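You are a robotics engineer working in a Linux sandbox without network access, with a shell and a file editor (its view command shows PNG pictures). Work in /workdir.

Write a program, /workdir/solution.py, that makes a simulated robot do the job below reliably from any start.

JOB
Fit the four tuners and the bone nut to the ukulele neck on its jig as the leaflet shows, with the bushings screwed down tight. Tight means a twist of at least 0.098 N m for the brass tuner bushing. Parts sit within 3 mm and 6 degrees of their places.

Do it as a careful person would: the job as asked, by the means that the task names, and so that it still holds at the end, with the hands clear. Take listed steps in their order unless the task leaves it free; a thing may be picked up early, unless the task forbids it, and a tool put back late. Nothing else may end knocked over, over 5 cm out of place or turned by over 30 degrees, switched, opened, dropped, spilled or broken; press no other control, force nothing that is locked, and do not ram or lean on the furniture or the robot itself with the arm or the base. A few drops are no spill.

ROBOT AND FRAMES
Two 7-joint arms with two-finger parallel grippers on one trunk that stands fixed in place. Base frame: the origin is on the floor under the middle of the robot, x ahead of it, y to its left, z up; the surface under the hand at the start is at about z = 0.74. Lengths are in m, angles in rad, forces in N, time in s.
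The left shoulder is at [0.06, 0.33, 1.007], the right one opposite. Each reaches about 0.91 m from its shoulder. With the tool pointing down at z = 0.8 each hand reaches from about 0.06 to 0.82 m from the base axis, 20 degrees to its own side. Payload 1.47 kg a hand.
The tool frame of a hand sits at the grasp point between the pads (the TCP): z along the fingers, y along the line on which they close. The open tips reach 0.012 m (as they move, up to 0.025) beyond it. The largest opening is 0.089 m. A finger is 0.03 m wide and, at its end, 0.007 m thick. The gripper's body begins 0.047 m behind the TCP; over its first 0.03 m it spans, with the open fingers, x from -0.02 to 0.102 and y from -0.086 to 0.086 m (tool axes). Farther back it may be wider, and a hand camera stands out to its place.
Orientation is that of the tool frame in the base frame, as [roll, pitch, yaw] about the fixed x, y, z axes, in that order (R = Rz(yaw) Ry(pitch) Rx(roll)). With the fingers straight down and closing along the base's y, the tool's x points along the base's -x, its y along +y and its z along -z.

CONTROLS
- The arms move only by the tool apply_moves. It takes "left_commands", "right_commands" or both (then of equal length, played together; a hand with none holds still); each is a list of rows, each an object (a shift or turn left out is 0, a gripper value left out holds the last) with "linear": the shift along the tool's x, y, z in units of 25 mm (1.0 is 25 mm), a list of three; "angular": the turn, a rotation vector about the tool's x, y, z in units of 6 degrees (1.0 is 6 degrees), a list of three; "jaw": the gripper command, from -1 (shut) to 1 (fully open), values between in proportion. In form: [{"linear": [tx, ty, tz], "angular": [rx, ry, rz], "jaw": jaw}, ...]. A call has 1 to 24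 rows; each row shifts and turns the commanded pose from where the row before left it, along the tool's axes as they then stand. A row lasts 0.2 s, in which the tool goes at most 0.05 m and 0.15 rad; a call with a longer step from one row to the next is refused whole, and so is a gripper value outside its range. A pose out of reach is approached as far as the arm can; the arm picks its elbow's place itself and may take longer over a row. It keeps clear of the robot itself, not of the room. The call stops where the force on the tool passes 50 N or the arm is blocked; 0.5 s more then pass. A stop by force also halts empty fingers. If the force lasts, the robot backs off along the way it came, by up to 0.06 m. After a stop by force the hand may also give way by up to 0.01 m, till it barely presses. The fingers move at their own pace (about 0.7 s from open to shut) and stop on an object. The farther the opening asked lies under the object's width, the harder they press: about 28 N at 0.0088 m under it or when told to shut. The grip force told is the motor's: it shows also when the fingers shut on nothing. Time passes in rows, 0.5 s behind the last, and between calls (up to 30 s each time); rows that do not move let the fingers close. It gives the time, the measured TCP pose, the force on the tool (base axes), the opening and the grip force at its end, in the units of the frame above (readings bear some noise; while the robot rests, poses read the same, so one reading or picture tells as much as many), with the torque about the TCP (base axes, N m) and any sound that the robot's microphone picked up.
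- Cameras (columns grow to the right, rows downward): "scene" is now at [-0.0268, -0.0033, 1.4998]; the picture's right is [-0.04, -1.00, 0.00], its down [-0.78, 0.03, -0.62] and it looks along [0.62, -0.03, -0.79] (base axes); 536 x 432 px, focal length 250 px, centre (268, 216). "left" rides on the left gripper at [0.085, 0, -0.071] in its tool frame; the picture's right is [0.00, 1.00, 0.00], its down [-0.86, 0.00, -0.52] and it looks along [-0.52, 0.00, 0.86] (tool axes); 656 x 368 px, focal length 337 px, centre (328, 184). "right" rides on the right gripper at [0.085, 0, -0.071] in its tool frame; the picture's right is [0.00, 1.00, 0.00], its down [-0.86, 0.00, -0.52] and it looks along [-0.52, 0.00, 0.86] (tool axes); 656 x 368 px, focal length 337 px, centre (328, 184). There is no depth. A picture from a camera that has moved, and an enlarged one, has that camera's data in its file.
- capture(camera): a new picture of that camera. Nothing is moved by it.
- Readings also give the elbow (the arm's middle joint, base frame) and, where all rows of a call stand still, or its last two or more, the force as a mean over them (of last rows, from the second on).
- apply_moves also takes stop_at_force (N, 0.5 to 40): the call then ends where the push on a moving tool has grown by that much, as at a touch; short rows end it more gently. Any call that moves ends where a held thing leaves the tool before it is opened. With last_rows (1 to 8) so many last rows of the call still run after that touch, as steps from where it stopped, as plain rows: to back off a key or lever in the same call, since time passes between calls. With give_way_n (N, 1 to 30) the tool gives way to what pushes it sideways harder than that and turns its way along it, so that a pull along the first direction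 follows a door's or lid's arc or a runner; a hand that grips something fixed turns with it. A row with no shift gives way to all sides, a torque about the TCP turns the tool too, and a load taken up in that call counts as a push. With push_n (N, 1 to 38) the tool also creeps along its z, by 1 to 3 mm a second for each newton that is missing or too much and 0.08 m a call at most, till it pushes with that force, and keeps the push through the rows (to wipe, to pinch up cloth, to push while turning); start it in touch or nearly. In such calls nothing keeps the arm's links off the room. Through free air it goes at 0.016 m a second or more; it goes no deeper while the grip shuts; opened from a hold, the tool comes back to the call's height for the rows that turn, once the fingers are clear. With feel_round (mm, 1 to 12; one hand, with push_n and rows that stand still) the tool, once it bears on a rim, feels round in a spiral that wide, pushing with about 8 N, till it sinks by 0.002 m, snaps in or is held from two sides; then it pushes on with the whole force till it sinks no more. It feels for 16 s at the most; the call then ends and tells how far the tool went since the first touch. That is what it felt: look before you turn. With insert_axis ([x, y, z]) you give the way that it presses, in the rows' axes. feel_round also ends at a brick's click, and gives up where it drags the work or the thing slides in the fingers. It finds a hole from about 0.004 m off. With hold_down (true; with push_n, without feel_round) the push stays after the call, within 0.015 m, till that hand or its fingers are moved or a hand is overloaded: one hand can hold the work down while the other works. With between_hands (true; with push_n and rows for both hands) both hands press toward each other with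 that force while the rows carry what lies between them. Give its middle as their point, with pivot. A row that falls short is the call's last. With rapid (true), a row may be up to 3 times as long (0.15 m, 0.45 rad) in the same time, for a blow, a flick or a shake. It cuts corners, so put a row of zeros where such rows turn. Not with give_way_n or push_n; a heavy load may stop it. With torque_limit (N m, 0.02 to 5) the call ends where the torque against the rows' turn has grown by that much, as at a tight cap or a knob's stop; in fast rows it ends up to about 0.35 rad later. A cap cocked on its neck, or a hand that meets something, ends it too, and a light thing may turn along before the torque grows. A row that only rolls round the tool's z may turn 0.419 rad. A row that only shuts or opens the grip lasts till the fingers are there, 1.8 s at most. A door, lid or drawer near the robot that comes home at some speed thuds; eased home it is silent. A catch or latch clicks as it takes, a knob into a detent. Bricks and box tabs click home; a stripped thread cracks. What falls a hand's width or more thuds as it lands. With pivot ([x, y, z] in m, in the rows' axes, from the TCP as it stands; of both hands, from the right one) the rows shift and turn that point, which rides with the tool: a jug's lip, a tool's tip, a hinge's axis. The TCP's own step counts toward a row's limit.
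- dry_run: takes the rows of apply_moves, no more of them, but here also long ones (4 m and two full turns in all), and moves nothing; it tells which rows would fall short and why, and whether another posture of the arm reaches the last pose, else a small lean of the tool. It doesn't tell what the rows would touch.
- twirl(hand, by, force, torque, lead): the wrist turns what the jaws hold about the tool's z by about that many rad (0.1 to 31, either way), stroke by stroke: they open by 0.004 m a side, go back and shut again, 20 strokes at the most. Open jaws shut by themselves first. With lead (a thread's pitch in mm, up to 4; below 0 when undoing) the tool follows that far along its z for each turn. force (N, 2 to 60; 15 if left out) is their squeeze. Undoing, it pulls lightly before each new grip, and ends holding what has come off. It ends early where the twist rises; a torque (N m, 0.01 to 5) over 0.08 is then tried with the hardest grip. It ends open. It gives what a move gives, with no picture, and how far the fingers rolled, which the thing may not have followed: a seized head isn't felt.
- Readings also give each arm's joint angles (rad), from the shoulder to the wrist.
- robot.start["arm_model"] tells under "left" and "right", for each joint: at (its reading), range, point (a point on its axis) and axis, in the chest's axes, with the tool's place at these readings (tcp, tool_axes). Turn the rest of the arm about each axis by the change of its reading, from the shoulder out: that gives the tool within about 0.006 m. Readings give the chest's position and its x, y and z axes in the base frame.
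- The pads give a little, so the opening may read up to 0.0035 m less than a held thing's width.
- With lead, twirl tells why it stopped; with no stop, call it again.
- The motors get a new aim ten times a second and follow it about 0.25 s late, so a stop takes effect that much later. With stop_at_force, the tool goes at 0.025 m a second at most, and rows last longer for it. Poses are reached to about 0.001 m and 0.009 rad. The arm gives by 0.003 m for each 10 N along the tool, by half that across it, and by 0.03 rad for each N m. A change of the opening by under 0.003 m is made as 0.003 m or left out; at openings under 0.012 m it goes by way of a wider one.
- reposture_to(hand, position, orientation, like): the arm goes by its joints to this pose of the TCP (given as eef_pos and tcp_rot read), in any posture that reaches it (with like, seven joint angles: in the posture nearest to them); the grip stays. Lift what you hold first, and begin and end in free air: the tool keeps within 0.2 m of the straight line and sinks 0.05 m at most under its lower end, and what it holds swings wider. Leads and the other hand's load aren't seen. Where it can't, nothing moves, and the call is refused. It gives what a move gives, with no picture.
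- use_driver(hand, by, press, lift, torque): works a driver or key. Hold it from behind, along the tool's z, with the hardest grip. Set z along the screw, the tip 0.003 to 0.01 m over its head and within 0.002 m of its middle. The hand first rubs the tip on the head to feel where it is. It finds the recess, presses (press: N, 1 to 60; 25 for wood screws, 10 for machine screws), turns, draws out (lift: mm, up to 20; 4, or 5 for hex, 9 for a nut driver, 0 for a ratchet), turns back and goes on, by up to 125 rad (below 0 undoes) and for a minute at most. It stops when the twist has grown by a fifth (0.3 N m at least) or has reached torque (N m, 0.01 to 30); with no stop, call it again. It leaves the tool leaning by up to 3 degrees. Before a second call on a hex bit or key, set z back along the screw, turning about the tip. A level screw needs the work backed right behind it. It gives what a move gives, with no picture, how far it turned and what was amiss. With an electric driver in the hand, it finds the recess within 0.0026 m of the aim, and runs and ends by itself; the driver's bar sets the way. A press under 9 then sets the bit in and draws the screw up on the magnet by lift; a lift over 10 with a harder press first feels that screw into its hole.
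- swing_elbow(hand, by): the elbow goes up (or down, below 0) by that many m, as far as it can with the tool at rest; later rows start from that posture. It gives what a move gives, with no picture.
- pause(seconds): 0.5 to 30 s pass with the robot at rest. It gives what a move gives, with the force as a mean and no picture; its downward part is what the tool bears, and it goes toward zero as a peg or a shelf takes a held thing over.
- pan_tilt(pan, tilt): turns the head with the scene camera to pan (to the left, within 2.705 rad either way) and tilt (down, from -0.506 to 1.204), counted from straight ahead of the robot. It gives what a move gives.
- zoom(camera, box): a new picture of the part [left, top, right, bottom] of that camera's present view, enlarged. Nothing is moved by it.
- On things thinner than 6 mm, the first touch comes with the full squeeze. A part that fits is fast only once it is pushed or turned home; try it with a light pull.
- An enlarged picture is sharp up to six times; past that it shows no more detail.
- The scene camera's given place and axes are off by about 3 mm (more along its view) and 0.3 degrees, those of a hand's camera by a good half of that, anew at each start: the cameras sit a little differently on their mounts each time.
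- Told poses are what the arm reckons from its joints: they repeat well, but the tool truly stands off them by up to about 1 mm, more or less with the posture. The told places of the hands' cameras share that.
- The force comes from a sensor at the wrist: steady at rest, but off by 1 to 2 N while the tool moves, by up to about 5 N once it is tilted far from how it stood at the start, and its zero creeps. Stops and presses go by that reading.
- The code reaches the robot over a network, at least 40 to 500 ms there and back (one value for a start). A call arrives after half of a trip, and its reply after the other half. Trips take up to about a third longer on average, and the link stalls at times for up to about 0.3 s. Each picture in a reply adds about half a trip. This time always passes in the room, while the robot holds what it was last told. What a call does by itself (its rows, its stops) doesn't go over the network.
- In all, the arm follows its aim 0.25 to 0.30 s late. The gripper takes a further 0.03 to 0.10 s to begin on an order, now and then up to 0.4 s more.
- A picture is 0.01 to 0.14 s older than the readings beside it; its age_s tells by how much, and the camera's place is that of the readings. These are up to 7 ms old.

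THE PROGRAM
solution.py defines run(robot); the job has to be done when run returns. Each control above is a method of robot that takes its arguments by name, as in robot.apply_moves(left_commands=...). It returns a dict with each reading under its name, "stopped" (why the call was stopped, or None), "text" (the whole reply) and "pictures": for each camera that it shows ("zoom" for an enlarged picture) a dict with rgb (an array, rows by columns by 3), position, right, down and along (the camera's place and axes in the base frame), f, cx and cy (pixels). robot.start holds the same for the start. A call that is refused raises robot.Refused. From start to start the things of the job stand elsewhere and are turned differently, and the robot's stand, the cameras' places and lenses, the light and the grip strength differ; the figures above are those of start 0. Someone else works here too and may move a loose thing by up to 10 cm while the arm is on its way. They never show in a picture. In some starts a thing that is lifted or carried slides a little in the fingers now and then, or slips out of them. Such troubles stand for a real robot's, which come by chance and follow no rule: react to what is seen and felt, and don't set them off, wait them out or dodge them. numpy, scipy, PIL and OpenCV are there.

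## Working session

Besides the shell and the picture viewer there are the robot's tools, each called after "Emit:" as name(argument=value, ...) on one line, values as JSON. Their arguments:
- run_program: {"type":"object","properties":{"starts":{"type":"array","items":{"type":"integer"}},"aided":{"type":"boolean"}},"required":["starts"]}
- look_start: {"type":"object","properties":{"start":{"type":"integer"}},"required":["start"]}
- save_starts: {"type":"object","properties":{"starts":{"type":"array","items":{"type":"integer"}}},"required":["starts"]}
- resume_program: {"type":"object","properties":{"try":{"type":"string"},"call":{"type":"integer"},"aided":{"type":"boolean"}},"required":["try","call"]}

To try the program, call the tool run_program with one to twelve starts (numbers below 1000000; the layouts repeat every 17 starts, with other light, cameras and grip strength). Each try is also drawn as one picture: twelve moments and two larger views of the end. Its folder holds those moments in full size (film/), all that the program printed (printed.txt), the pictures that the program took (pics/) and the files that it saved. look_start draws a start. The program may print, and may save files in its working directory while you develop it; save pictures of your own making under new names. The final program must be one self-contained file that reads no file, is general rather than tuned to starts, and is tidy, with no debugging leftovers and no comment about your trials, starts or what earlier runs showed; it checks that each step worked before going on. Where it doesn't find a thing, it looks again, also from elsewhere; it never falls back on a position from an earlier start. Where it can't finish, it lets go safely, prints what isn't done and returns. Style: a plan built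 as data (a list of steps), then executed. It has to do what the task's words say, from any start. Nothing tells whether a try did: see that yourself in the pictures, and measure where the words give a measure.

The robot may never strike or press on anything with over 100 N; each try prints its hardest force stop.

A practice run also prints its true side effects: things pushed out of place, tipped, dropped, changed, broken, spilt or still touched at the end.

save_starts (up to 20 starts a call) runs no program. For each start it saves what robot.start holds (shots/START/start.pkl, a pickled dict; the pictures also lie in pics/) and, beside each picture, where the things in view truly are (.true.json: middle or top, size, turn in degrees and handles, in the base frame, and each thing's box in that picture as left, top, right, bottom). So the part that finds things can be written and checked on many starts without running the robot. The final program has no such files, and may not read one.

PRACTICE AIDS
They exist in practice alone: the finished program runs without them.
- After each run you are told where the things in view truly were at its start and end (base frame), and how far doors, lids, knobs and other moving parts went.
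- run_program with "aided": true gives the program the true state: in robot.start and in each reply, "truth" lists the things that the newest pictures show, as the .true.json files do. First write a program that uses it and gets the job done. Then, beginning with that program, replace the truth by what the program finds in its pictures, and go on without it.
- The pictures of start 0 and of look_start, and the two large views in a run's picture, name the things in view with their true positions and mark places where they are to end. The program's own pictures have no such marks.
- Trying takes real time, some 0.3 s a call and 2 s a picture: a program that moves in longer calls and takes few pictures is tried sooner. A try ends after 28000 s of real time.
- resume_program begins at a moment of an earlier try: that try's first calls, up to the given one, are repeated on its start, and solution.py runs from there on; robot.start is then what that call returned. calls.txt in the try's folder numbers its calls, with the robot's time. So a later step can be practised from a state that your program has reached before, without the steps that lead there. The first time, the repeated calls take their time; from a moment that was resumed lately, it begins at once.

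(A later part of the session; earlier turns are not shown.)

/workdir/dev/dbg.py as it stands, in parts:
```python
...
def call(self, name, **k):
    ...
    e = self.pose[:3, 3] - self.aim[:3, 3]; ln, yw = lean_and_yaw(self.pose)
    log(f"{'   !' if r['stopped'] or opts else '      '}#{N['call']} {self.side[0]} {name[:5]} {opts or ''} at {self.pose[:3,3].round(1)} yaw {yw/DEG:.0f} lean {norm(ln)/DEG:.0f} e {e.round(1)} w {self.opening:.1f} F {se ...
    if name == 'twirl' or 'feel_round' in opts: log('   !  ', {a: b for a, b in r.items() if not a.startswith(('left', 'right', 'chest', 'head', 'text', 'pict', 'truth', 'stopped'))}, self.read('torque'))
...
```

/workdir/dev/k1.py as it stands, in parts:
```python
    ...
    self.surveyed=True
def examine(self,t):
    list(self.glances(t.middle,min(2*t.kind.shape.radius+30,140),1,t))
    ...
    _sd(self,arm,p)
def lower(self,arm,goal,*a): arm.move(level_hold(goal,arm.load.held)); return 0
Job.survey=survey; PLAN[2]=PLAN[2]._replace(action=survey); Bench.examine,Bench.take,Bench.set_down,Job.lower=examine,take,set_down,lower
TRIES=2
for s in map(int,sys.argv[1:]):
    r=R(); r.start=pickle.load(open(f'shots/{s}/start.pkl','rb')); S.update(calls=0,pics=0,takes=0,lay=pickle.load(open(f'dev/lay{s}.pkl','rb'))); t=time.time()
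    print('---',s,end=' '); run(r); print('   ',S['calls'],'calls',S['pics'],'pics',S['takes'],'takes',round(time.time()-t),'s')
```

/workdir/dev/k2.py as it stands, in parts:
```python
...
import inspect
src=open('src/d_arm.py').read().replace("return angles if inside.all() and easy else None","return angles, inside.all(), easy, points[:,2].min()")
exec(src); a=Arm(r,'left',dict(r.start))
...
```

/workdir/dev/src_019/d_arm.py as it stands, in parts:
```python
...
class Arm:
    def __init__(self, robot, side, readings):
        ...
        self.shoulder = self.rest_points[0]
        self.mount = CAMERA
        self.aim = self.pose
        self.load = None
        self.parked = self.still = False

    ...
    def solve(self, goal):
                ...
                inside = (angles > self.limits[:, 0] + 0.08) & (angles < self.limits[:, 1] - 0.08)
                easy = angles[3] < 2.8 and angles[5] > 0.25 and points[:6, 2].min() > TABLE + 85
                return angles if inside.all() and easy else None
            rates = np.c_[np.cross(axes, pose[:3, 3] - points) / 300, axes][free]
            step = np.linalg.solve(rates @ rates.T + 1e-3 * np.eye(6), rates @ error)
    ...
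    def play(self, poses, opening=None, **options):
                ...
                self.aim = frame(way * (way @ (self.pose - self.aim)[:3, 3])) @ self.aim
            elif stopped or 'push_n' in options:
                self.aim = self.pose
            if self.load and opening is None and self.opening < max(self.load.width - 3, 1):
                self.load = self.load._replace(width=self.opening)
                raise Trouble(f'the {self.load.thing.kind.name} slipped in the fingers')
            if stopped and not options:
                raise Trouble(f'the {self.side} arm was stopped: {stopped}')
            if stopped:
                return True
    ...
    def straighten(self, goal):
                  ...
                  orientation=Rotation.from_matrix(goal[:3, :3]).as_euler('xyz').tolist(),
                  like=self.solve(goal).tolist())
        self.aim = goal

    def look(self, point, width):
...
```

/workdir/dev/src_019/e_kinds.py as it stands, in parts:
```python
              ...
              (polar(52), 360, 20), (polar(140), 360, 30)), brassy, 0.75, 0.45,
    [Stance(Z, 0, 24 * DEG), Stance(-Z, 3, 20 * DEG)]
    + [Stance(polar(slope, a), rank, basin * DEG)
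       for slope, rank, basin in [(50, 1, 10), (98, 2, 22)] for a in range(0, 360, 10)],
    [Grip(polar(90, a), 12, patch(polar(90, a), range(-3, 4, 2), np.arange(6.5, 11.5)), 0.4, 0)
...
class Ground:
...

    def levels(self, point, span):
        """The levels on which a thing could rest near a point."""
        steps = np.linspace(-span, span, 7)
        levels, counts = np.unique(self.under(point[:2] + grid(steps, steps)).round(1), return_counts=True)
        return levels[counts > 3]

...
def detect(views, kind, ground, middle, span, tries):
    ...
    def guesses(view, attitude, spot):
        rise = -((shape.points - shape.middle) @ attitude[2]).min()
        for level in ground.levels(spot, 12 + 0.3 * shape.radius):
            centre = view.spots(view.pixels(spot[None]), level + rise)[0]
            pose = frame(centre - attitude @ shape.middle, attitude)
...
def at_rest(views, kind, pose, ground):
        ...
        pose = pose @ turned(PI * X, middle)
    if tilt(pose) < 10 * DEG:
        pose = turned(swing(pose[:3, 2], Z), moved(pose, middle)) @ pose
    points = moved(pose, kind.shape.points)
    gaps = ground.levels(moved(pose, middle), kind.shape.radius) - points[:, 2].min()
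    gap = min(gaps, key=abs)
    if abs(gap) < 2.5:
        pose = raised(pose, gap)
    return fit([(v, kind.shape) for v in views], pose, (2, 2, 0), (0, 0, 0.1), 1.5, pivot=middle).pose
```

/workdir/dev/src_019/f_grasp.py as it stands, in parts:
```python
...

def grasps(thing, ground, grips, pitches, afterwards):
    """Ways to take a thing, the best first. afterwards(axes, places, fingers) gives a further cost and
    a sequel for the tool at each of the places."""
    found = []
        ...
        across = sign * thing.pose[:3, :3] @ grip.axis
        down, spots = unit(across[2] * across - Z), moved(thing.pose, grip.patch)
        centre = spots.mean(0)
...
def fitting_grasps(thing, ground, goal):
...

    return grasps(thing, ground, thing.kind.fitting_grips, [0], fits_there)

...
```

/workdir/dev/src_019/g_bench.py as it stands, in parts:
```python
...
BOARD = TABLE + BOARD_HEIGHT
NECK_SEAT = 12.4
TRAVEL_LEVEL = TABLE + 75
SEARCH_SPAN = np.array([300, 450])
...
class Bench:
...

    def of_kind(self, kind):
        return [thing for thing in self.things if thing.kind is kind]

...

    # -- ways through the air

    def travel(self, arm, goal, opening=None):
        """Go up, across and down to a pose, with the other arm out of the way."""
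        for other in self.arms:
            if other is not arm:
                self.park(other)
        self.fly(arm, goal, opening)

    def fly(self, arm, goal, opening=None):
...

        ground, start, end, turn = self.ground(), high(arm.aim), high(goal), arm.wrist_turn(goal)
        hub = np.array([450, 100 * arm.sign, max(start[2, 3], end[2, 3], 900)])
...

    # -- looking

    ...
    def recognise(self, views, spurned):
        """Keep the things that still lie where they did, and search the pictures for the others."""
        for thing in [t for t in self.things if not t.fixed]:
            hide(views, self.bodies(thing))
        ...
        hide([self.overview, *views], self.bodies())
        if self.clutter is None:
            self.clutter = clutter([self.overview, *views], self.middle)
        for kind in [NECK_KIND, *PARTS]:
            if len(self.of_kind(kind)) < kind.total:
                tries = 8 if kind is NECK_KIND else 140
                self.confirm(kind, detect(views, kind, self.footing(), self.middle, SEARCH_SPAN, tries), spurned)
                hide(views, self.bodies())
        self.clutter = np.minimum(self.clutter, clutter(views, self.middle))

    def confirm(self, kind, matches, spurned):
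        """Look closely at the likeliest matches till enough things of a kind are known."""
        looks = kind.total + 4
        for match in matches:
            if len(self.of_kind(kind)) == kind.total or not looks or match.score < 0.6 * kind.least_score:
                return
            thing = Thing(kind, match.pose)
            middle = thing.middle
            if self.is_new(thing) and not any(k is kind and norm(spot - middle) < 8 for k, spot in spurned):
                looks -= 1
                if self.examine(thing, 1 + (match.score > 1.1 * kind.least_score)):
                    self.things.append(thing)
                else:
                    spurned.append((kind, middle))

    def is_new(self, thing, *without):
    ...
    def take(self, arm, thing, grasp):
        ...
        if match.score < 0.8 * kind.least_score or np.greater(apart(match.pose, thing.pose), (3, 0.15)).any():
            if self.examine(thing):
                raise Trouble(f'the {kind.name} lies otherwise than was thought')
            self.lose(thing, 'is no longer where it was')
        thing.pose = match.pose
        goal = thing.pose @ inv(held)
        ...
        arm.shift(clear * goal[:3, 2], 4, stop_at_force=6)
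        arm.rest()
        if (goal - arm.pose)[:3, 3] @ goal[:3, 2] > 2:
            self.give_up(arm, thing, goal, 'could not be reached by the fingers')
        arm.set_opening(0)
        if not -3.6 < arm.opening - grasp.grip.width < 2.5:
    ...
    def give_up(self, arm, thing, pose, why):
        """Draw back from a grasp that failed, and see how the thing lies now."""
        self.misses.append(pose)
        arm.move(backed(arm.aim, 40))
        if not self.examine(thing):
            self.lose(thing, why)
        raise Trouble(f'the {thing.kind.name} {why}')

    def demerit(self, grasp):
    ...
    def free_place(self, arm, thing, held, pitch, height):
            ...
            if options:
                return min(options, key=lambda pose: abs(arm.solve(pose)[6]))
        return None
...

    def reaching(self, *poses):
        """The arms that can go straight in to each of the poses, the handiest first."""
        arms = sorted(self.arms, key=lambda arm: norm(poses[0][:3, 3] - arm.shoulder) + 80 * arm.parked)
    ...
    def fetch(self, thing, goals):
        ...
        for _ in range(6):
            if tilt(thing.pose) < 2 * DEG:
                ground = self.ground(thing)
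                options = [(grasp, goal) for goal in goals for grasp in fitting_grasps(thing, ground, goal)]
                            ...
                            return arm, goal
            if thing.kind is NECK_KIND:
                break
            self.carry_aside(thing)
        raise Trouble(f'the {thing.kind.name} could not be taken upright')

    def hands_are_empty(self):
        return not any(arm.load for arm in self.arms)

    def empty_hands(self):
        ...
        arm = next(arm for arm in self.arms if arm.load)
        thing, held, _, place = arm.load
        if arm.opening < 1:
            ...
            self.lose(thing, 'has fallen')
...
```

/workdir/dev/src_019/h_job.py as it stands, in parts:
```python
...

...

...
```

View /workdir/v/a.png

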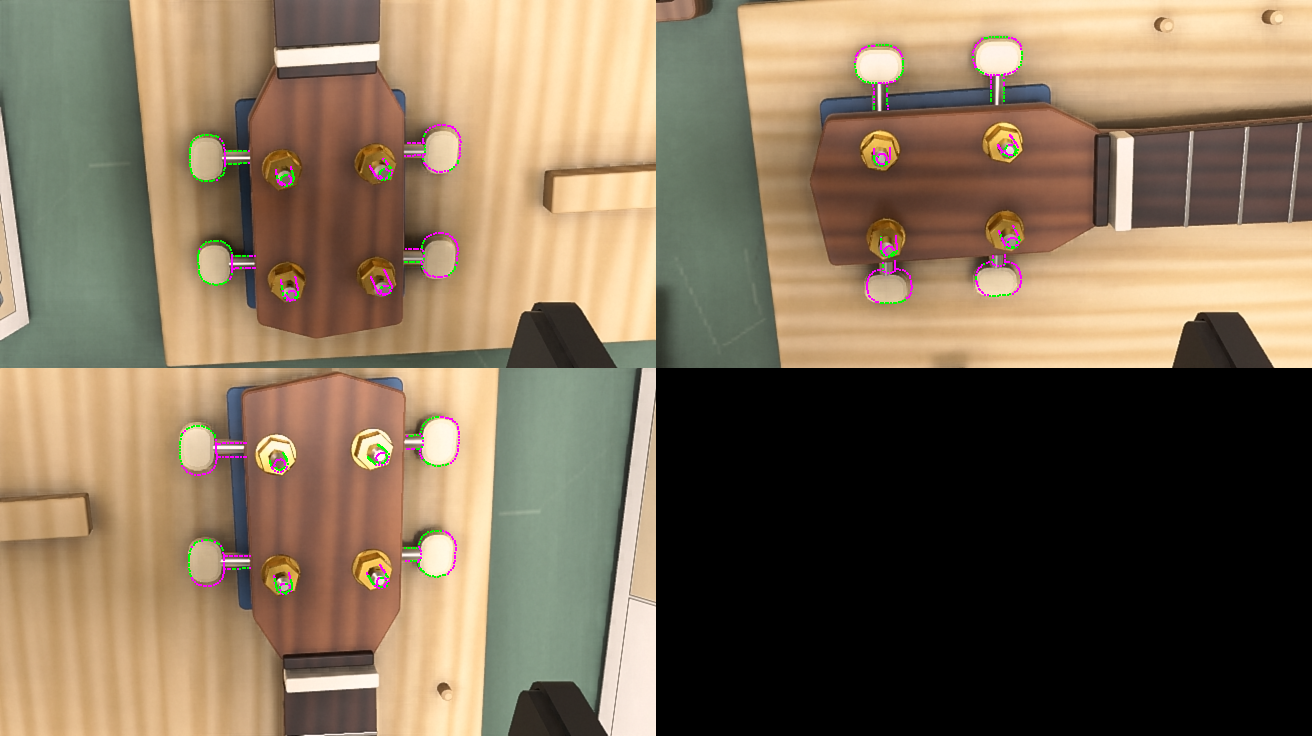

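```bash
cd /workdir && cat dev/sub.py && cat > /tmp/e1.py <<'E'
exec(open('dev/sub.py').read())
# ---- arm
sub('d_arm.py', """        self.mount = CAMERA
""", """        self.home = tool((330, 430 * self.sign, 1020), self.sign * PI / 2)
        self.mount = CAMERA
""")
sub('d_arm.py', "self.parked = self.still = False", "self.parked = self.still = self.cramped = False")
sub('d_arm.py', """                easy = angles[3] < 2.8 and angles[5] > 0.25 and points[:6, 2].min() > TABLE + 85
                return angles if inside.all() and easy else None
""", """                easy = angles[3] < 2.8 and abs(angles[4]) < 1.7 and angles[5] > 0.25
                return angles if inside.all() and easy and points[:6, 2].min() > TABLE + 85 else None
""")
sub('d_arm.py', """            elif stopped or 'push_n' in options:
                self.aim = self.pose
""", """            elif stopped:
                self.aim = self.pose
            elif 'push_n' in options:
                self.aim = raised(self.aim, (self.pose - self.aim)[2, 3])
""")
sub('d_arm.py', """            if stopped and not options:
""", """            if stopped and not options:
                self.cramped = True
""")
sub('d_arm.py', """                  like=self.solve(goal).tolist())
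        self.aim = goal
""", """                  like=self.solve(goal).tolist())
        self.aim, self.cramped = goal, False
""")
# ---- kinds
sub('e_kinds.py', "[Stance(Z, 0, 24 * DEG), Stance(-Z, 3, 20 * DEG)]", "[Stance(Z, 0, 28 * DEG), Stance(-Z, 3, 20 * DEG)]")
sub('e_kinds.py', "[(50, 1, 10), (98, 2, 22)]", "[(56, 1, 6), (98, 2, 22)]")
sub('e_kinds.py', """    def levels(self, point, span):
        \"\"\"The levels on which a thing could rest near a point.\"\"\"
        steps = np.linspace(-span, span, 7)
        levels, counts = np.unique(self.under(point[:2] + grid(steps, steps)).round(1), return_counts=True)
""", """    def levels(self, points, margin=0):
        \"\"\"The levels under some points on which a thing could rest.\"\"\"
        levels, counts = np.unique(self.under(points, margin).round(1), return_counts=True)
""")
sub('e_kinds.py', """        for level in ground.levels(spot, 12 + 0.3 * shape.radius):
""", """        steps = np.linspace(-1, 1, 7) * (12 + 0.3 * shape.radius)
        for level in ground.levels(spot[:2] + grid(steps, steps)):
""")
sub('e_kinds.py', """    if tilt(pose) < 10 * DEG:
        pose = turned(swing(pose[:3, 2], Z), moved(pose, middle)) @ pose
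    points = moved(pose, kind.shape.points)
    gaps = ground.levels(moved(pose, middle), kind.shape.radius) - points[:, 2].min()
    gap = min(gaps, key=abs)
    if abs(gap) < 2.5:
""", """    if tilt(pose) < (3 if kind is NECK_KIND else 10) * DEG:
        pose = turned(swing(pose[:3, 2], Z), moved(pose, middle)) @ pose
    points = moved(pose, kind.shape.points)
    gap = min(ground.levels(points, 2) - points[:, 2].min(), key=abs, default=0)
    if abs(gap) < 2.3 + kind.shape.radius / 50:
""")
# ---- grasp
sub('f_grasp.py', "def grasps(thing, ground, grips, pitches, afterwards):", "def grasps(thing, ground, grips, pitches, afterwards, up=Z):")
sub('f_grasp.py', """    \"\"\"Ways to take a thing, the best first. afterwards(axes, places, fingers) gives a further cost and
    a sequel for the tool at each of the places.\"\"\"""", """    \"\"\"Ways to take a thing, the best first; pitches count from the direction up. afterwards(axes, places,
    fingers) gives a further cost and a sequel for the tool at each of the places.\"\"\"""")
sub('f_grasp.py', "unit(across[2] * across - Z)", "unit(across @ up * across - up)")
sub('f_grasp.py', "thing.kind.fitting_grips, [0], fits_there)", "thing.kind.fitting_grips, [0], fits_there, thing.pose[:3, 2])")
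# ---- bench
sub('g_bench.py', """NECK_SEAT = 12.4
""", """NECK_SEAT, NECK_REST = 12.4, (-120.5, 0, 10)
""")
a=open('src/g_bench.py').read()
old=a[a.index("        ground, start, end, turn = self.ground()"):a.index("    # -- looking")]
sub('g_bench.py', old, '''        def erect(pose):
            lean, yaw = lean_and_yaw(pose)
            plumb = high(tool(pose[:3, 3], yaw))
            return plumb if norm(lean) > 0.5 and arm.reaches(plumb) else high(pose)

        if high(arm.aim)[2, 3] > arm.aim[2, 3] + 3:
            arm.move(high(arm.aim), 25)
        if arm.cramped:
            arm.shift(80 * Z)
            arm.straighten(arm.home)
        ground, start, end = self.ground(), erect(arm.aim), erect(goal)
        hub = np.array([450, 100 * arm.sign, max(start[2, 3], end[2, 3], 900)])
        first, second, turn = frame(hub, start[:3, :3]), frame(hub, end[:3, :3]), arm.wrist_turn(end)
        routes = [line(start, end, turn=turn), line(start, first) + line(first, second, turn=turn) + line(second, end)]
        routes = [[high(pose) for pose in line(arm.aim, start) + route + line(end, high(goal))] for route in routes]
        route = max(routes, key=lambda route: min(5, *(ground.room(moved(pose, bulk), 6) for pose in route)))
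        arm.play(route + line(high(goal), goal, 20), opening)
        if np.greater(apart(arm.pose, goal), (8, 0.1)).any():
            arm.aim, arm.cramped = arm.pose, True
            raise Trouble(f'the {arm.side} arm fell short of a pose')

    def park(self, arm):
        if not arm.parked:
            self.fly(arm, arm.home, WIDE_OPEN)
            arm.straighten(arm.home)
            arm.parked = True

''')
sub('g_bench.py', """        for other in self.arms:
            if other is not arm:
                self.park(other)
        self.fly(arm, goal, opening)
""", """        self.park(self.other(arm))
        self.fly(arm, goal, opening)
""")
sub('g_bench.py', """    def of_kind(self, kind):
""", """    def other(self, arm):
        return next(other for other in self.arms if other is not arm)

    def of_kind(self, kind):
""")
a=open('src/g_bench.py').read()
old=a[a.index("        for thing in [t for t in self.things if not t.fixed]:"):a.index("    def confirm(")]
sub('g_bench.py', old, '''        if self.clutter is None:
            hide([self.overview, *views], self.bodies())
            self.clutter = clutter([self.overview, *views], self.middle)
        for kinds in ([NECK_KIND], PARTS):
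            for thing in [t for t in self.things if t.kind in kinds and not t.fixed]:
                if not self.lies_still(views, thing):
                    self.things.remove(thing)
            for kind in [kind for kind in kinds if len(self.of_kind(kind)) < kind.total]:
                hide(views, self.bodies())
                tries = 8 if kind is NECK_KIND else 140
                self.confirm(kind, detect(views, kind, self.footing(), self.middle, SEARCH_SPAN, tries), spurned)
        hide(views, self.bodies())
        self.clutter = np.minimum(self.clutter, clutter(views, self.middle))

    def lies_still(self, views, thing):
        """False if pictures show that a thing is no longer where it was."""
        near = [view for view in views if view.shows(thing.middle, 10)]
        if not near:
            return True
        hide(near, self.bodies(thing))
        match = fit_level(near, thing.kind.shape, thing.pose, 2)
        return match.score > 0.8 * thing.kind.least_score and apart(match.pose, thing.pose)[0] < 2.5

''')
sub('g_bench.py', "return min(options, key=lambda pose: abs(arm.solve(pose)[6]))", "return min(options, key=lambda pose: abs(arm.solve(pose)) @ (0, 0, 0, 0, 1.5, 0, 1))")
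sub('g_bench.py', """    def reaching(self, *poses):
""", """    def rest_neck(self, neck):
        \"\"\"Put the neck back on its two rests beside the pocket plate.\"\"\"
        rest = self.jig @ frame(NECK_REST)
        arm = next((arm for arm in self.arms if arm.load), None) or self.fetch(neck, [rest])[0]
        self.set_down(arm, level_hold(rest, arm.load.held))

    def reaching(self, *poses):
""")
sub('g_bench.py', "            if tilt(thing.pose) < 2 * DEG:\n", "            if tilt(thing.pose) < 2 * DEG or thing.kind is NECK_KIND:\n")
a=open('src/g_bench.py').read()
old=a[a.index("        if thing.kind is not NECK_KIND:\n            pitch"):]
sub('g_bench.py', old, '''        if thing.kind is NECK_KIND:
            return self.rest_neck(thing)
        pitch = heading((-arm.aim[2, 2], arm.aim[2, 0]))
        height = -moved(tool((0, 0, 0), 0, pitch) @ held, thing.kind.shape.points)[:, 2].min()
        place = self.free_place(arm, thing, held, pitch, height)
        self.set_down(arm, origin if place is None else place)
''')
sub('g_bench.py', "thing, held, _, place = arm.load", "thing, held, _, origin = arm.load")
# ---- job
sub('h_job.py', """    def lower(self, arm, goal, drop, force):""", """    def height(self, arm, goal):
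        \"\"\"How far the load is over its goal.\"\"\"
        arm.rest()
        return (arm.pose @ arm.load.held - goal)[2, 3]

    def lower(self, arm, goal, drop, force):""")
sub('h_job.py', """        arm.rest()
        return (arm.pose @ arm.load.held - goal)[2, 3]

    def insert(""", """        return self.height(arm, goal)

    def rub(self, arm, goal, offsets):
        \"\"\"Slide the load through level offsets under a light push; gives how far it stays over its goal.\"\"\"
        arm.play([frame(offset) @ arm.aim for offset in offsets], push_n=5)
        return self.height(arm, goal)

    def insert(""")
sub('h_job.py', """    def refit_jig(self, view, shape, pose):
        \"\"\"Correct the jig's place by a picture of a shape that is fixed to it.\"\"\"
        match = fit([(view, shape)], pose, (2, 2, 0), (0, 0, 0.03), 2.5)
        if match.score < 0.35:
            self.surveyed = False
            raise Trouble('the jig is not where it was')
        self.move_jig(match.pose @ inv(pose) @ self.jig)
""", """    def refit_jig(self, view, shape, pose, shift=2.0, turn=0.001):
        \"\"\"Correct the jig's place by a picture of a shape that is fixed to it.\"\"\"
        match = fit([(view, shape)], pose, (shift, shift, 0), (0, 0, turn), 3)
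        if match.score < 0.25:
            self.surveyed = False
            raise Trouble('the jig is not where it was')
        self.move_jig(match.pose @ inv(pose) @ self.jig)
""")
a=open('src/h_job.py').read()
old=a[a.index("    def in_the_way(self):"):a.index("    # -- tuners")]
sub('h_job.py', old, '''    def in_the_way(self):
        """Loose things on or beside the pocket plate, and small ones where the neck will lie."""
        def blocks(thing):
            x, y = moved(inv(self.jig), thing.points)[:, :2].T
            on_bed = (abs(x) < 42) & (y > -335) & (y < 0) & (thing.kind is not TUNER_KIND)
            return (on_bed | (abs(x) < 62) & (abs(y) < 60)).any()

        loose = [] if self.has_neck() else [thing for kind in [NECK_KIND, *PARTS] for thing in self.loose(kind)]
        return [thing for thing in loose if blocks(thing)]

    def is_clear(self):
        return not self.in_the_way()

    def clear_jig(self):
        for _ in self.in_the_way():
            thing = max(self.in_the_way(), key=lambda t: (t.kind is NECK_KIND, -t.snags, t.points[:, 2].max()))
            (self.rest_neck if thing.kind is NECK_KIND else self.carry_aside)(thing)

''')
a=open('src/h_job.py').read()
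old=a[a.index("    def lay_neck(self):"):a.index("    # -- bushings")]
sub('h_job.py', old, '''    def check_tuners(self):
        doubtful = [self.tuner_in(hole) for hole in HOLES]
        for views in self.glances(moved(self.jig, 15 * Z), 130, 3, *doubtful):
            doubtful = [t for t in doubtful if fit_level(views, TUNER, t.pose, 2).score < 0.8 * TUNER_KIND.least_score]
            if not doubtful:
                return
        self.lose(doubtful[0], 'is no longer in its pocket')

    def lay_neck(self):
        neck, seat = self.next_loose(NECK_KIND), raised(self.jig, NECK_SEAT)
        self.check_tuners()
        arm, _ = self.fetch(neck, [seat])
        self.aim_at(arm, seat, POST_HEIGHT - NECK_SEAT + 12, moved(seat, (0, -50, 50)), 200)
        self.insert(arm, seat, POST_HEIGHT - NECK_SEAT + 6, 6, 8)
        for radius in (0.8, 1.5, 2.2, 3):
            if self.height(arm, seat) > 1.5:
                self.rub(arm, seat, [*ring(disc(radius, sides=12), 0), radius * X, 0 * X])
        self.release(arm, 5)
        self.press(arm, moved(seat, (0, -100, FRETBOARD_HEIGHT + 1)))
        for views in self.glances(moved(seat, (0, -15, HEAD_HEIGHT)), 140, 3, neck):
            match = fit([(v, NECK) for v in views], seat, (2, 2, 2), (0.03, 0.03, 0.03), 2)
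            if match.score > NECK_KIND.least_score and is_at(match.pose, seat):
                neck.pose = fit_level(views, NECK, seat, 2).pose
                for thing in (neck, *map(self.tuner_in, HOLES)):
                    thing.fixed = True
                return
        self.doubt(neck, 'does not lie flat over the posts')

    def hold_neck(self, arm):
        """Grip the neck near its heel, square on the jig, so that screwing cannot turn it."""
        grip = tool((0, -255, NECK_SEAT + 7 + fingertip(HEEL_WIDTH)), PI / 2)
        if not arm.reaches(self.jig @ grip, self.jig @ raised(grip, 60)):
            return
        self.fly(arm, self.jig @ raised(grip, 60), WIDE_OPEN)
        view = arm.look(moved(self.jig, (0, -280, 10)), 100)
        view.covers = self.bodies()[1:]
        self.refit_jig(view, JIG, self.jig, 0.1, 0.02)
        arm.settle(self.jig @ grip)
        arm.set_opening(0)
        if abs(arm.opening - HEEL_WIDTH) > 5:
            self.surveyed = False
            raise Trouble('the neck was not gripped as meant')
        self.neck.pose = frame(self.neck.pose[:3, 3], self.jig[:3, :3])

''')
sub('h_job.py', "LEAD, TWIST = 0.8, 0.2\n", "LEAD, TWIST = 0.8, 0.2\nHEEL_WIDTH = 43.0\n")
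a=open('src/h_job.py').read()
old=a[a.index("    def tighten(self, hole):"):a.index("    # -- nut")]
sub('h_job.py', old, '''    def tighten(self, hole):
        bushing = self.bushing_on(hole)
        height = self.gauge(bushing)
        ground, hand = self.ground(), body_points(20)
        post = np.r_[bushing.pose[:2, 3], self.neck.pose[2, 3] + FLANGE_TOP + 1 + fingertip(12)]
        yaws = [yaw for yaw in heading(bushing.pose[:3, 0]) + np.arange(6) * PI / 3
                if all(ground.room(moved(tool(post + 8 * Z, yaw + a), hand), 6) > 2 for a in np.linspace(-1.6, 1.6, 5))]
        at_head = max(self.arms, key=lambda arm: arm.sign * self.jig[1, 1])
        options = [(abs(angles[6]) + 10 * (arm is not at_head), arm, yaw) for arm, yaw in product(self.arms, yaws)
                   if (angles := arm.solve(tool(post + height * Z, yaw))) is not None]
        if not options:
            raise Trouble('no hand can turn the bushing')
        _, arm, yaw = min(options, key=lambda option: option[0])
        self.travel(arm, tool(post + 35 * Z, yaw), 20)
        try:
            if arm is at_head:
                self.hold_neck(self.other(arm))
            firm = self.screw(arm, post, height)
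            arm.shift(40 * Z, 12)
        finally:
            self.other(arm).set_opening(WIDE_OPEN)
        bushing.tight = self.gauge(bushing) < BUSHING_SEAT + 1.5 and firm

    def screw(self, arm, post, height):
        """Twirl a bushing down, centring on it anew now and then; tells whether the twist rose twice."""
        stops = 0
        for _ in range(10):
            arm.settle(tool(post + height * Z, lean_and_yaw(arm.aim)[1]))
            turn = float(np.clip(2 * PI * (height - BUSHING_SEAT) / LEAD, 8, 13))
            lead = LEAD if height > BUSHING_SEAT + 0.5 else 0.1
            reply = arm.call('twirl', hand=arm.side, by=turn, lead=lead, torque=TWIST)
            arm.aim = arm.pose
            height = max(BUSHING_SEAT, height - lead * turn / (2 * PI))
            stops += 'torque' in (reply['stopped'] or '')
            if stops == 2:
                return True
        return False

''')
a=open('src/h_job.py').read()
old=a[a.index("        to_ridge, offset = "):a.index("    def sits(self, nut):")]
sub('h_job.py', old, '''        to_ridge = self.neck.pose[:3, 1]
        for offset in (0.6, 1.4, 2.2, 1.0, 3.0):
            height = self.lower(arm, frame(offset * to_ridge) @ goal, 9, 4)
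            if 2.2 < height < 6:
                height = self.rub(arm, goal, np.outer(np.linspace(0, -offset - 1.6, 10), to_ridge))
            if height < 2.2:
                break
            arm.shift(4 * Z)
        else:
            raise Trouble('the nut would not go in')
        self.release(arm, 4)
        self.press(arm, moved(goal, NUT_HEIGHT * Z))
        nut.fixed = self.sits(nut)
        if not nut.fixed:
            self.doubt(nut, 'does not stand in its slot')

''')
sub('g_bench.py', """    # -- ways through the air
""", """    def doubt(self, thing, why):
        \"\"\"Give up on a step, and see how the thing lies now.\"\"\"
        if not self.examine(thing):
            self.lose(thing, why)
        raise Trouble(f'the {thing.kind.name} {why}')

    # -- ways through the air
""")
sub('g_bench.py', """            if self.examine(thing):
                raise Trouble(f'the {kind.name} lies otherwise than was thought')
            self.lose(thing, 'is no longer where it was')
""", """            self.doubt(thing, 'does not lie as was thought')
""")
sub('g_bench.py', """        \"\"\"Draw back from a grasp that failed, and see how the thing lies now.\"\"\"
        self.misses.append(pose)
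        arm.move(backed(arm.aim, 40))
        if not self.examine(thing):
            self.lose(thing, why)
        raise Trouble(f'the {thing.kind.name} {why}')
""", """        \"\"\"Draw back from a grasp that failed, and bear it in mind.\"\"\"
        self.misses.append(pose)
        arm.move(backed(arm.aim, 40))
        self.doubt(thing, why)
""")
sub('g_bench.py', """        if not self.examine(thing):
            self.lose(thing, 'is no longer where it was')
        raise Trouble(f'no hand can get at the {thing.kind.name}')
""", """        self.doubt(thing, 'lies where no hand can get at it')
""")
sub('h_job.py', """        if (match.score < TUNER_KIND.least_score or not self.tuner_in(hole)) and not self.examine(tuner):
            self.lose(tuner, 'did not stay in its pocket')
""", """        if match.score < TUNER_KIND.least_score or not self.tuner_in(hole):
            self.doubt(tuner, 'was not seen to stand in its pocket')
""")
sub('h_job.py', """                if match.score > 0.7 * thing.kind.least_score and np.less(apart(match.pose, seat), (3, 6 * DEG)).all():
                    del seats[thing]
            if not seats:
                break
        for thing in seats:
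            print(f'A {thing.kind.name} does not seem to be in its place.')
        self.checked = True
""", """                if match.score > thing.kind.least_score / 2 and np.less(apart(match.pose, seat), (3, 6 * DEG)).all():
                    del seats[thing]
            if not seats:
                self.checked = True
                return
        raise Trouble('not seen in place: ' + ', '.join(thing.kind.name for thing in seats))
""")
E
python3 /tmp/e1.py && python3 - <<'E'
import re
p='/workdir/dev/dbg.py'; s=open(p).read()
s=s.replace("""F {self.read('force').round(1)}", r['stopped']""","""F {self.read('force').round(1)} q{self.angles[[2,4,5]].round(1)}", r['stopped']""")
s+='''_rub = Job.rub
def rub(self, arm, goal, *a):
    r = _rub(self, arm, goal, *a); log(f"  lower rub {r:.1f} {six(inv(goal) @ arm.pose @ arm.load.held)}"); return r
Job.rub = rub
'''
open(p,'w').write(s)
p='/workdir/dev/k1.py'; s=open(p).read()
s=s.replace("def lower(self,arm,goal,*a): arm.move(level_hold(goal,arm.load.held)); return 0","""def lower(self,arm,goal,*a): arm.move(level_hold(goal,arm.load.held)); return 0
_hn=Job.hold_neck
def hn(self,arm):
    S['w']=43; _hn(self,arm); print('H' if arm.opening<50 else 'NOHOLD',end='')
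Job.hold_neck=hn""").replace("def examine(self,t):","def examine(self,t,*a):")
open(p,'w').write(s)
E
export OMP_NUM_THREADS=1 OPENBLAS_NUM_THREADS=1; nproc; for l in "0 1 2" "3 4 5" "7 10 11" "12 13 16"; do python3 dev/k1.py $l > /tmp/k_${l// /_}.txt 2>&1 & done; wait; cat /tmp/k_0_1_2.txt /tmp/k_3_4_5.txt /tmp/k_7_10_11.txt /tmp/k_12_13_16.txt | cut -c1-170
```

```text
def sub(f,a,b):
    f='/workdir/src/'+f; s=open(f).read(); assert s.count(a)==1,(f,a,s.count(a)); open(f,'w').write(s.replace(a,b))
1
--- 0 scan 12 
   r bushing [ 594. -120.  764.] tilt 0 cost 10.9 w 15 o 23 lean 0 off -11 bite 3.3 then 0
   l tuner [587.  69. 778.] tilt 0 cost 8.1 w 20 o 28 lean 0 off 0 bite 1.8 then None
   l tuner [400. -58. 760.] tilt 0 cost 8.1 w 20 o 28 lean 0 off 0 bite 1.7 then None
   l tuner [558. -77. 778.] tilt 0 cost 8.1 w 20 o 28 lean 0 off 0 bite 1.8 then None
   l tuner [722. -52. 751.] tilt 88 cost 36.3 w 5.8 o 14 lean 15 off 6 bite 6.2 then -10
   l tuner [400. -58. 750.] tilt 90 cost 9.0 w 5.8 o 14 lean 5 off -6 bite 5.5 then 70
   l tuner [400. -58. 760.] tilt 0 cost 8.1 w 20 o 28 lean 0 off 0 bite 1.7 then None
   l bushing [385. 122. 746.] tilt 0 cost 8.0 w 12 o 20 lean 0 off 0 bite 2.5 then NoneH
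   l bushing [370.  62. 746.] tilt 0 cost 8.0 w 12 o 20 lean 0 off 0 bite 2.5 then NoneH
   l bushing [385.   2. 746.] tilt 0 cost 8.0 w 12 o 20 lean 0 off -0 bite 2.5 then NoneH
   l bushing [340. -38. 746.] tilt 0 cost 8.0 w 12 o 20 lean 0 off 0 bite 2.5 then NoneH
   r nut [ 700. -214.  745.] tilt 0 cost 10.4 w 6 o 14 lean 0 off 3 bite 1.7 then NoneDone: tuners, neck, bushings and nut are fitted.
    501 calls 105 pics 17 takes 82 s
--- 1 scan 12 
   l tuner [557.  99. 778.] tilt 0 cost 8.1 w 20 o 28 lean 0 off -0 bite 1.8 then None
   l tuner [683.  46. 778.] tilt 0 cost 8.3 w 20 o 28 lean 0 off -0 bite 0.3 then None
   l tuner [422.  75. 760.] tilt 0 cost 8.1 w 20 o 28 lean 0 off -0 bite 1.8 then None
   l tuner [419.  16. 760.] tilt 0 cost 8.1 w 20 o 28 lean 0 off -0 bite 1.7 then None
   l bushing [384. 162. 746.] tilt 0 cost 8.0 w 12 o 20 lean 0 off 0 bite 2.5 then NoneH
   r bushing [702. -34. 746.] tilt 0 cost 8.9 w 15 o 23 lean 0 off 6 bite 3.2 then 0
   l bushing [384. 162. 746.] tilt 0 cost 8.0 w 12 o 20 lean 0 off 0 bite 2.5 then NoneH
   l bushing [339. 122. 746.] tilt 0 cost 8.0 w 12 o 20 lean 0 off 0 bite 2.5 then NoneH
   r bushing [ 655. -115.  746.] tilt 176 cost 69.3 w 15 o 23 lean 2 off -10 bite 5.5 then 70
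   l bushing [384. 102. 747.] tilt 98 cost 15.1 w 15 o 23 lean 5 off -11 bite 4.0 then 70
   l bushing [384. 162. 746.] tilt 0 cost 8.0 w 12 o 20 lean 0 off 0 bite 2.5 then NoneH
   r nut [ 565. -110.  745.] tilt 0 cost 10.7 w 36 o 44 lean 0 off -11 bite 3.2 then 0
   l nut [384. 162. 745.] tilt 0 cost 9.8 w 6 o 14 lean 0 off -0 bite 1.8 then NoneDone: tuners, neck, bushings and nut are fitted.
    490 calls 102 pics 16 takes 63 s
--- 2 scan 12 
   r bushing [ 597. -180.  764.] tilt 0 cost 8.8 w 12 o 20 lean 0 off -10 bite 2.5 then 0
   r bushing [ 630. -108.  764.] tilt 0 cost 8.1 w 15 o 23 lean 0 off -2 bite 3.2 then 0
   l tuner [385. 122. 760.] tilt 0 cost 8.1 w 20 o 28 lean 0 off 0 bite 1.7 then None
   l tuner [573. -87. 778.] tilt 0 cost 8.1 w 20 o 28 lean 0 off 0 bite 1.7 then None
   l tuner [402.   4. 760.] tilt 0 cost 8.1 w 20 o 28 lean 0 off -0 bite 1.8 then None
   l tuner [370.  62. 760.] tilt 0 cost 8.1 w 20 o 28 lean 0 off 0 bite 1.7 then None
   l bushing [385. 202. 746.] tilt 0 cost 8.0 w 12 o 20 lean 0 off 0 bite 2.5 then NoneH
   l bushing [385.  62. 746.] tilt 0 cost 8.0 w 12 o 20 lean 0 off -0 bite 2.5 then NoneH
   l bushing [400. -58. 746.] tilt 0 cost 8.0 w 12 o 20 lean 0 off 0 bite 2.5 then NoneH
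   l bushing [340. -38. 746.] tilt 0 cost 8.0 w 12 o 20 lean 0 off 0 bite 2.5 then NoneH
   l nut [698.  73. 745.] tilt 0 cost 17.8 w 36 o 44 lean 0 off 8 bite 6.2 then 0
   l nut [385.  62. 745.] tilt 0 cost 9.8 w 6 o 14 lean 0 off 0 bite 1.8 then NoneDone: tuners, neck, bushings and nut are fitted.
    505 calls 105 pics 17 takes 84 s
--- 3 scan 12 
   r bushing [ 633. -222.  764.] tilt 0 cost 10.9 w 15 o 23 lean 0 off -11 bite 3.2 then 0
   r tuner [584. -77. 778.] tilt 0 cost 8.1 w 20 o 28 lean 0 off -0 bite 1.8 then None
   l tuner [400. 152. 760.] tilt 0 cost 8.1 w 20 o 28 lean 0 off 0 bite 1.7 then None
   l tuner [385.  12. 760.] tilt 0 cost 8.1 w 20 o 28 lean 0 off 0 bite 1.7 then None
   l tuner [408. -72. 760.] tilt 0 cost 8.1 w 20 o 28 lean 0 off -0 bite 1.7 then None
   l bushing [679. -28. 764.] tilt 0 cost 10.1 w 12 o 20 lean 0 off 6 bite 1.7 then NoneH
   l bushing [400.  92. 746.] tilt 0 cost 8.0 w 12 o 20 lean 0 off 0 bite 2.5 then NoneH
   l bushing [340.  72. 746.] tilt 0 cost 8.0 w 12 o 20 lean 0 off -0 bite 2.5 then NoneH
   r bushing [ 697. -176.  746.] tilt 0 cost 9.9 w 15 o 23 lean 0 off 11 bite 3.2 then 0
   r bushing [385.  12. 746.] tilt 0 cost 8.0 w 12 o 20 lean 0 off 0 bite 2.5 then NoneH
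   r nut [340. -88. 745.] tilt 0 cost 9.8 w 6 o 14 lean 0 off -0 bite 1.8 then NoneDone: tuners, neck, bushings and nut are fitted.
    480 calls 102 pics 16 takes 72 s
--- 4 scan 12 
   r bushing [728. -51. 764.] tilt 0 cost 8.4 w 12 o 20 lean 5 off -0 bite 1.8 then 0
   l tuner [722.  40. 778.] tilt 0 cost 8.1 w 20 o 28 lean 0 off 0 bite 1.7 then None
   l tuner [658.  -1. 778.] tilt 0 cost 8.1 w 20 o 28 lean 0 off 0 bite 1.8 then None
   l tuner [507.   9. 760.] tilt 0 cost 8.1 w 20 o 28 lean 0 off -0 bite 1.8 then None
   l tuner [470.  63. 760.] tilt 0 cost 8.1 w 20 o 28 lean 0 off 0 bite 1.7 then None
   l bushing [500. 143. 746.] tilt 0 cost 8.0 w 12 o 20 lean 0 off -0 bite 2.5 then NoneH
   l bushing [440. 123. 746.] tilt 0 cost 8.0 w 12 o 20 lean 0 off -0 bite 2.5 then NoneH
   r bushing [ 794. -183.  747.] tilt 99 cost 57.6 w 15 o 23 lean 10 off -13 bite 6.3 then 55
   r bushing [485.  63. 747.] tilt 56 cost 11.1 w 15 o 23 lean 0 off -11 bite 4.0 then 45
   l bushing [485.  63. 746.] tilt 0 cost 8.0 w 12 o 20 lean 0 off 0 bite 2.5 then NoneH
   r bushing [ 616. -212.  747.] tilt 102 cost 34.9 w 15 o 20 lean 5 off -11 bite 5.5 then 70
   l bushing [500.  23. 746.] tilt 0 cost 8.0 w 12 o 20 lean 0 off -0 bite 2.5 then NoneH
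   l nut [440. -37. 745.] tilt 0 cost 9.8 w 6 o 14 lean 0 off 0 bite 1.8 then NoneDone: tuners, neck, bushings and nut are fitted.
    506 calls 105 pics 17 takes 78 s
--- 5 scan 12 
   l tuner [671. -23. 778.] tilt 0 cost 8.1 w 20 o 28 lean 0 off 0 bite 1.8 then None
   l tuner [609. -60. 778.] tilt 0 cost 8.1 w 20 o 28 lean 0 off 0 bite 1.8 then None
   l tuner [434.  63. 760.] tilt 0 cost 8.1 w 20 o 28 lean 0 off 0 bite 1.7 then None
   l tuner [465. -41. 760.] tilt 0 cost 8.1 w 20 o 28 lean 0 off 0 bite 1.8 then None
   l bushing [389. 123. 746.] tilt 0 cost 8.0 w 12 o 20 lean 0 off 0 bite 2.5 then NoneH
   l bushing [434.  63. 746.] tilt 0 cost 8.0 w 12 o 20 lean 0 off -0 bite 2.5 then NoneH
   l bushing [389.   3. 746.] tilt 0 cost 8.0 w 12 o 20 lean 0 off 0 bite 2.5 then NoneH
   r bushing [ 637. -205.  747.] tilt 94 cost 19.3 w 15 o 23 lean 4 off -11 bite 4.0 then 70
   l bushing [449.  23. 746.] tilt 0 cost 8.0 w 12 o 20 lean 0 off 0 bite 2.5 then NoneH
   r nut [ 706. -205.  758.] tilt 54 cost 9.8 w 6 o 14 lean 37 off -3 bite 4.0 then -15
   l nut [434.  63. 745.] tilt 0 cost 9.8 w 6 o 14 lean 0 off -0 bite 1.8 then NoneDone: tuners, neck, bushings and nut are fitted.
    486 calls 102 pics 16 takes 67 s
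--- 7 scan 12 
   r bushing [ 636. -271.  764.] tilt 0 cost 11.1 w 12 o 20 lean 5 off -11 bite 2.5 then 0
   r tuner [ 558. -176.  778.] tilt 0 cost 8.1 w 20 o 28 lean 0 off -0 bite 1.8 then None
   r tuner [401. -66. 760.] tilt 0 cost 8.1 w 20 o 28 lean 0 off 0 bite 1.8 then None
   r tuner [ 400. -143.  760.] tilt 0 cost 8.1 w 20 o 28 lean 0 off -0 bite 1.8 then None
   r tuner [ 557. -346.  762.] tilt 90 cost 17.6 w 5.8 o 12 lean 0 off -6 bite 6.2 then 70
   r tuner [400. -38. 760.] tilt 0 cost 8.1 w 20 o 28 lean 0 off 0 bite 1.7 then None
   r bushing [385.  22. 746.] tilt 0 cost 8.0 w 12 o 20 lean 0 off 0 bite 2.5 then NoneH
   l bushing [340. -38. 746.] tilt 0 cost 8.0 w 12 o 20 lean 0 off 0 bite 2.5 then NoneH
   r bushing [ 563. -240.  764.] tilt 0 cost 10.0 w 12 o 20 lean 0 off -6 bite 2.5 then NoneH
   r bushing [340. -98. 746.] tilt 0 cost 8.0 w 12 o 20 lean 0 off 0 bite 2.5 then NoneH
   r nut [ 647. -314.  754.] tilt 33 cost 6.6 w 6 o 14 lean 36 off -2 bite 6.3 then 0
   r nut [385. -38. 745.] tilt 0 cost 9.8 w 6 o 14 lean 0 off -0 bite 1.8 then NoneDone: tuners, neck, bushings and nut are fitted.
    467 calls 99 pics 15 takes 49 s
--- 10 scan 12 
   l bushing [712.  22. 764.] tilt 0 cost 8.0 w 12 o 20 lean 0 off 6 bite 2.5 then 0
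   l tuner [482.  26. 760.] tilt 0 cost 8.1 w 20 o 28 lean 0 off 0 bite 1.8 then None
   l tuner [ 450. -108.  760.] tilt 0 cost 8.1 w 20 o 28 lean 0 off -0 bite 1.7 then None
   r tuner [ 625. -122.  778.] tilt 0 cost 8.1 w 20 o 28 lean 0 off -0 bite 1.7 then None
   l tuner [477. -54. 760.] tilt 0 cost 9.0 w 20 o 28 lean 0 off -5 bite 1.7 then None
   l bushing [435.  92. 746.] tilt 0 cost 8.0 w 12 o 20 lean 0 off -0 bite 2.5 then NoneH
   l bushing [420.  32. 746.] tilt 0 cost 8.0 w 12 o 20 lean 0 off 0 bite 2.5 then NoneH
   l bushing [390. -28. 746.] tilt 0 cost 8.0 w 12 o 20 lean 0 off 0 bite 2.5 then NoneH
   l bushing [390. -88. 746.] tilt 0 cost 8.0 w 12 o 20 lean 0 off -0 bite 2.5 then NoneH
   r nut [ 578. -261.  755.] tilt 38 cost 7.0 w 6 o 14 lean 36 off -0 bite 5.5 then 0
   r nut [435.  12. 745.] tilt 0 cost 9.8 w 6 o 14 lean 0 off 0 bite 1.8 then NoneDone: tuners, neck, bushings and nut are fitted.
    499 calls 102 pics 16 takes 79 s
--- 11 scan 12 
   l tuner [435. 152. 760.] tilt 0 cost 8.1 w 20 o 28 lean 0 off 0 bite 1.7 then None
   l tuner [473. -43. 760.] tilt 0 cost 8.3 w 20 o 28 lean 0 off -2 bite 1.7 then None
   r tuner [ 603. -139.  778.] tilt 0 cost 8.1 w 20 o 28 lean 0 off -0 bite 1.8 then None
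   l tuner [420.  12. 760.] tilt 0 cost 8.1 w 20 o 28 lean 0 off 0 bite 1.7 then None
   l bushing [435.  92. 746.] tilt 0 cost 8.0 w 12 o 20 lean 0 off -0 bite 2.5 then NoneH
   l bushing [ 435. -108.  746.] tilt 0 cost 8.0 w 12 o 20 lean 0 off -0 bite 2.5 then NoneH
   r bushing [390. -68. 746.] tilt 0 cost 8.0 w 12 o 20 lean 0 off 0 bite 2.5 then NoneH
   l bushing [435.  12. 746.] tilt 0 cost 8.0 w 12 o 20 lean 0 off 0 bite 2.5 then NoneH
   r nut [435.  12. 745.] tilt 0 cost 9.8 w 6 o 14 lean 0 off -0 bite 1.8 then NoneDone: tuners, neck, bushings and nut are fitted.
    514 calls 105 pics 17 takes 98 s
--- 12 scan 12 
   l tuner [634. 109. 778.] tilt 0 cost 8.1 w 20 o 28 lean 0 off -0 bite 1.7 then None
   l tuner [607.  49. 778.] tilt 0 cost 8.1 w 20 o 28 lean 0 off 0 bite 1.7 then None
   l tuner [473.  80. 760.] tilt 0 cost 8.1 w 20 o 28 lean 0 off -0 bite 1.8 then None
   r tuner [773.  25. 751.] tilt 89 cost 40.9 w 5.8 o 14 lean 35 off -8 bite 7.0 then 35
   r tuner [389.  -7. 750.] tilt 90 cost 9.0 w 5.8 o 14 lean 5 off -6 bite 5.5 then 70
   l tuner [389.  -7. 760.] tilt 0 cost 8.1 w 20 o 28 lean 0 off -0 bite 1.7 then None
   l bushing [419. 133. 746.] tilt 0 cost 8.0 w 12 o 20 lean 0 off 0 bite 2.5 then NoneH
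   l bushing [434.  33. 746.] tilt 0 cost 8.0 w 12 o 20 lean 0 off 0 bite 2.5 then NoneH
   l bushing [389.  73. 746.] tilt 0 cost 8.0 w 12 o 20 lean 0 off 0 bite 2.5 then NoneH
   l bushing [755. 122. 746.] tilt 178 cost 96.3 w 15 o 23 lean 5 off 5 bite 4.8 then 0
   l bushing [434. 113. 746.] tilt 180 cost 69.8 w 15 o 23 lean 0 off -10 bite 5.5 then 70
   l bushing [434. 113. 747.] tilt 98 cost 14.4 w 15 o 23 lean 0 off -11 bite 4.8 then 70
   l bushing [434. 113. 746.] tilt 0 cost 8.0 w 12 o 20 lean 0 off -0 bite 2.5 then NoneH
   l nut [434. 193. 745.] tilt 0 cost 9.8 w 6 o 14 lean 0 off -0 bite 1.8 then NoneDone: tuners, neck, bushings and nut are fitted.
    543 calls 111 pics 19 takes 96 s
--- 13 scan 12 
   l tuner [558.  -1. 778.] tilt 0 cost 8.1 w 20 o 28 lean 0 off 0 bite 1.7 then None
   l tuner [587. -64. 778.] tilt 0 cost 8.1 w 20 o 28 lean 0 off 0 bite 1.7 then None
   l tuner [427. -62. 760.] tilt 0 cost 8.1 w 20 o 28 lean 0 off 0 bite 1.8 then None
   r tuner [ 597. -225.  751.] tilt 88 cost 26.1 w 45 o 53 lean 10 off -11 bite 8.5 then 70
   l tuner [399. -57. 760.] tilt 0 cost 8.1 w 20 o 28 lean 0 off -0 bite 1.7 then None
   l bushing [384.  63. 746.] tilt 0 cost 8.0 w 12 o 20 lean 0 off 0 bite 2.5 then NoneH
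   l bushing [384.  63. 746.] tilt 0 cost 8.0 w 12 o 20 lean 0 off -0 bite 2.5 then NoneH
   l bushing [384.   3. 746.] tilt 0 cost 8.0 w 12 o 20 lean 0 off 0 bite 2.5 then NoneH
   l bushing [339. 103. 746.] tilt 0 cost 8.0 w 12 o 20 lean 0 off 0 bite 2.5 then NoneH
   r nut [ 702. -177.  743.] tilt 89 cost 50.1 w 36 o 44 lean 0 off 6 bite 3.3 then 0
   r nut [384.  63. 743.] tilt 90 cost 18.8 w 36 o 44 lean 0 off -10 bite 1.0 then 70
   r nut [399.  23. 745.] tilt 0 cost 9.8 w 6 o 14 lean 0 off 0 bite 1.8 then NoneDone: tuners, neck, bushings and nut are fitted.
    512 calls 105 pics 17 takes 65 s
--- 16 scan 12 
   l tuner [557.  -1. 778.] tilt 0 cost 8.1 w 20 o 28 lean 0 off 0 bite 1.8 then None
   l tuner [622. -45. 778.] tilt 0 cost 8.1 w 20 o 28 lean 0 off 0 bite 1.8 then None
   l tuner [385.  63. 760.] tilt 0 cost 8.1 w 20 o 28 lean 0 off -0 bite 1.7 then None
   l tuner [396. -15. 760.] tilt 0 cost 8.1 w 20 o 28 lean 0 off 0 bite 1.8 then None
   l bushing [400. 123. 746.] tilt 0 cost 8.0 w 12 o 20 lean 0 off 0 bite 2.5 then NoneH
   l bushing [340. 123. 746.] tilt 0 cost 8.0 w 12 o 20 lean 0 off -0 bite 2.5 then NoneH
   l bushing [340. -57. 746.] tilt 0 cost 8.0 w 12 o 20 lean 0 off 0 bite 2.5 then NoneH
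   r bushing [705. -60. 746.] tilt 178 cost 94.8 w 15 o 23 lean 2 off 3 bite 5.5 then 0
   l bushing [385.  63. 746.] tilt 180 cost 69.8 w 15 o 23 lean 0 off -10 bite 5.5 then 70
   l bushing [385.  63. 747.] tilt 98 cost 14.4 w 15 o 23 lean 0 off -11 bite 4.8 then 70
   l bushing [385.  63. 746.] tilt 0 cost 8.0 w 12 o 20 lean 0 off 0 bite 2.5 then NoneH
   r nut [ 700. -217.  745.] tilt 0 cost 9.8 w 6 o 14 lean 0 off -0 bite 1.7 then NoneDone: tuners, neck, bushings and nut are fitted.
    503 calls 105 pics 17 takes 76 s
```

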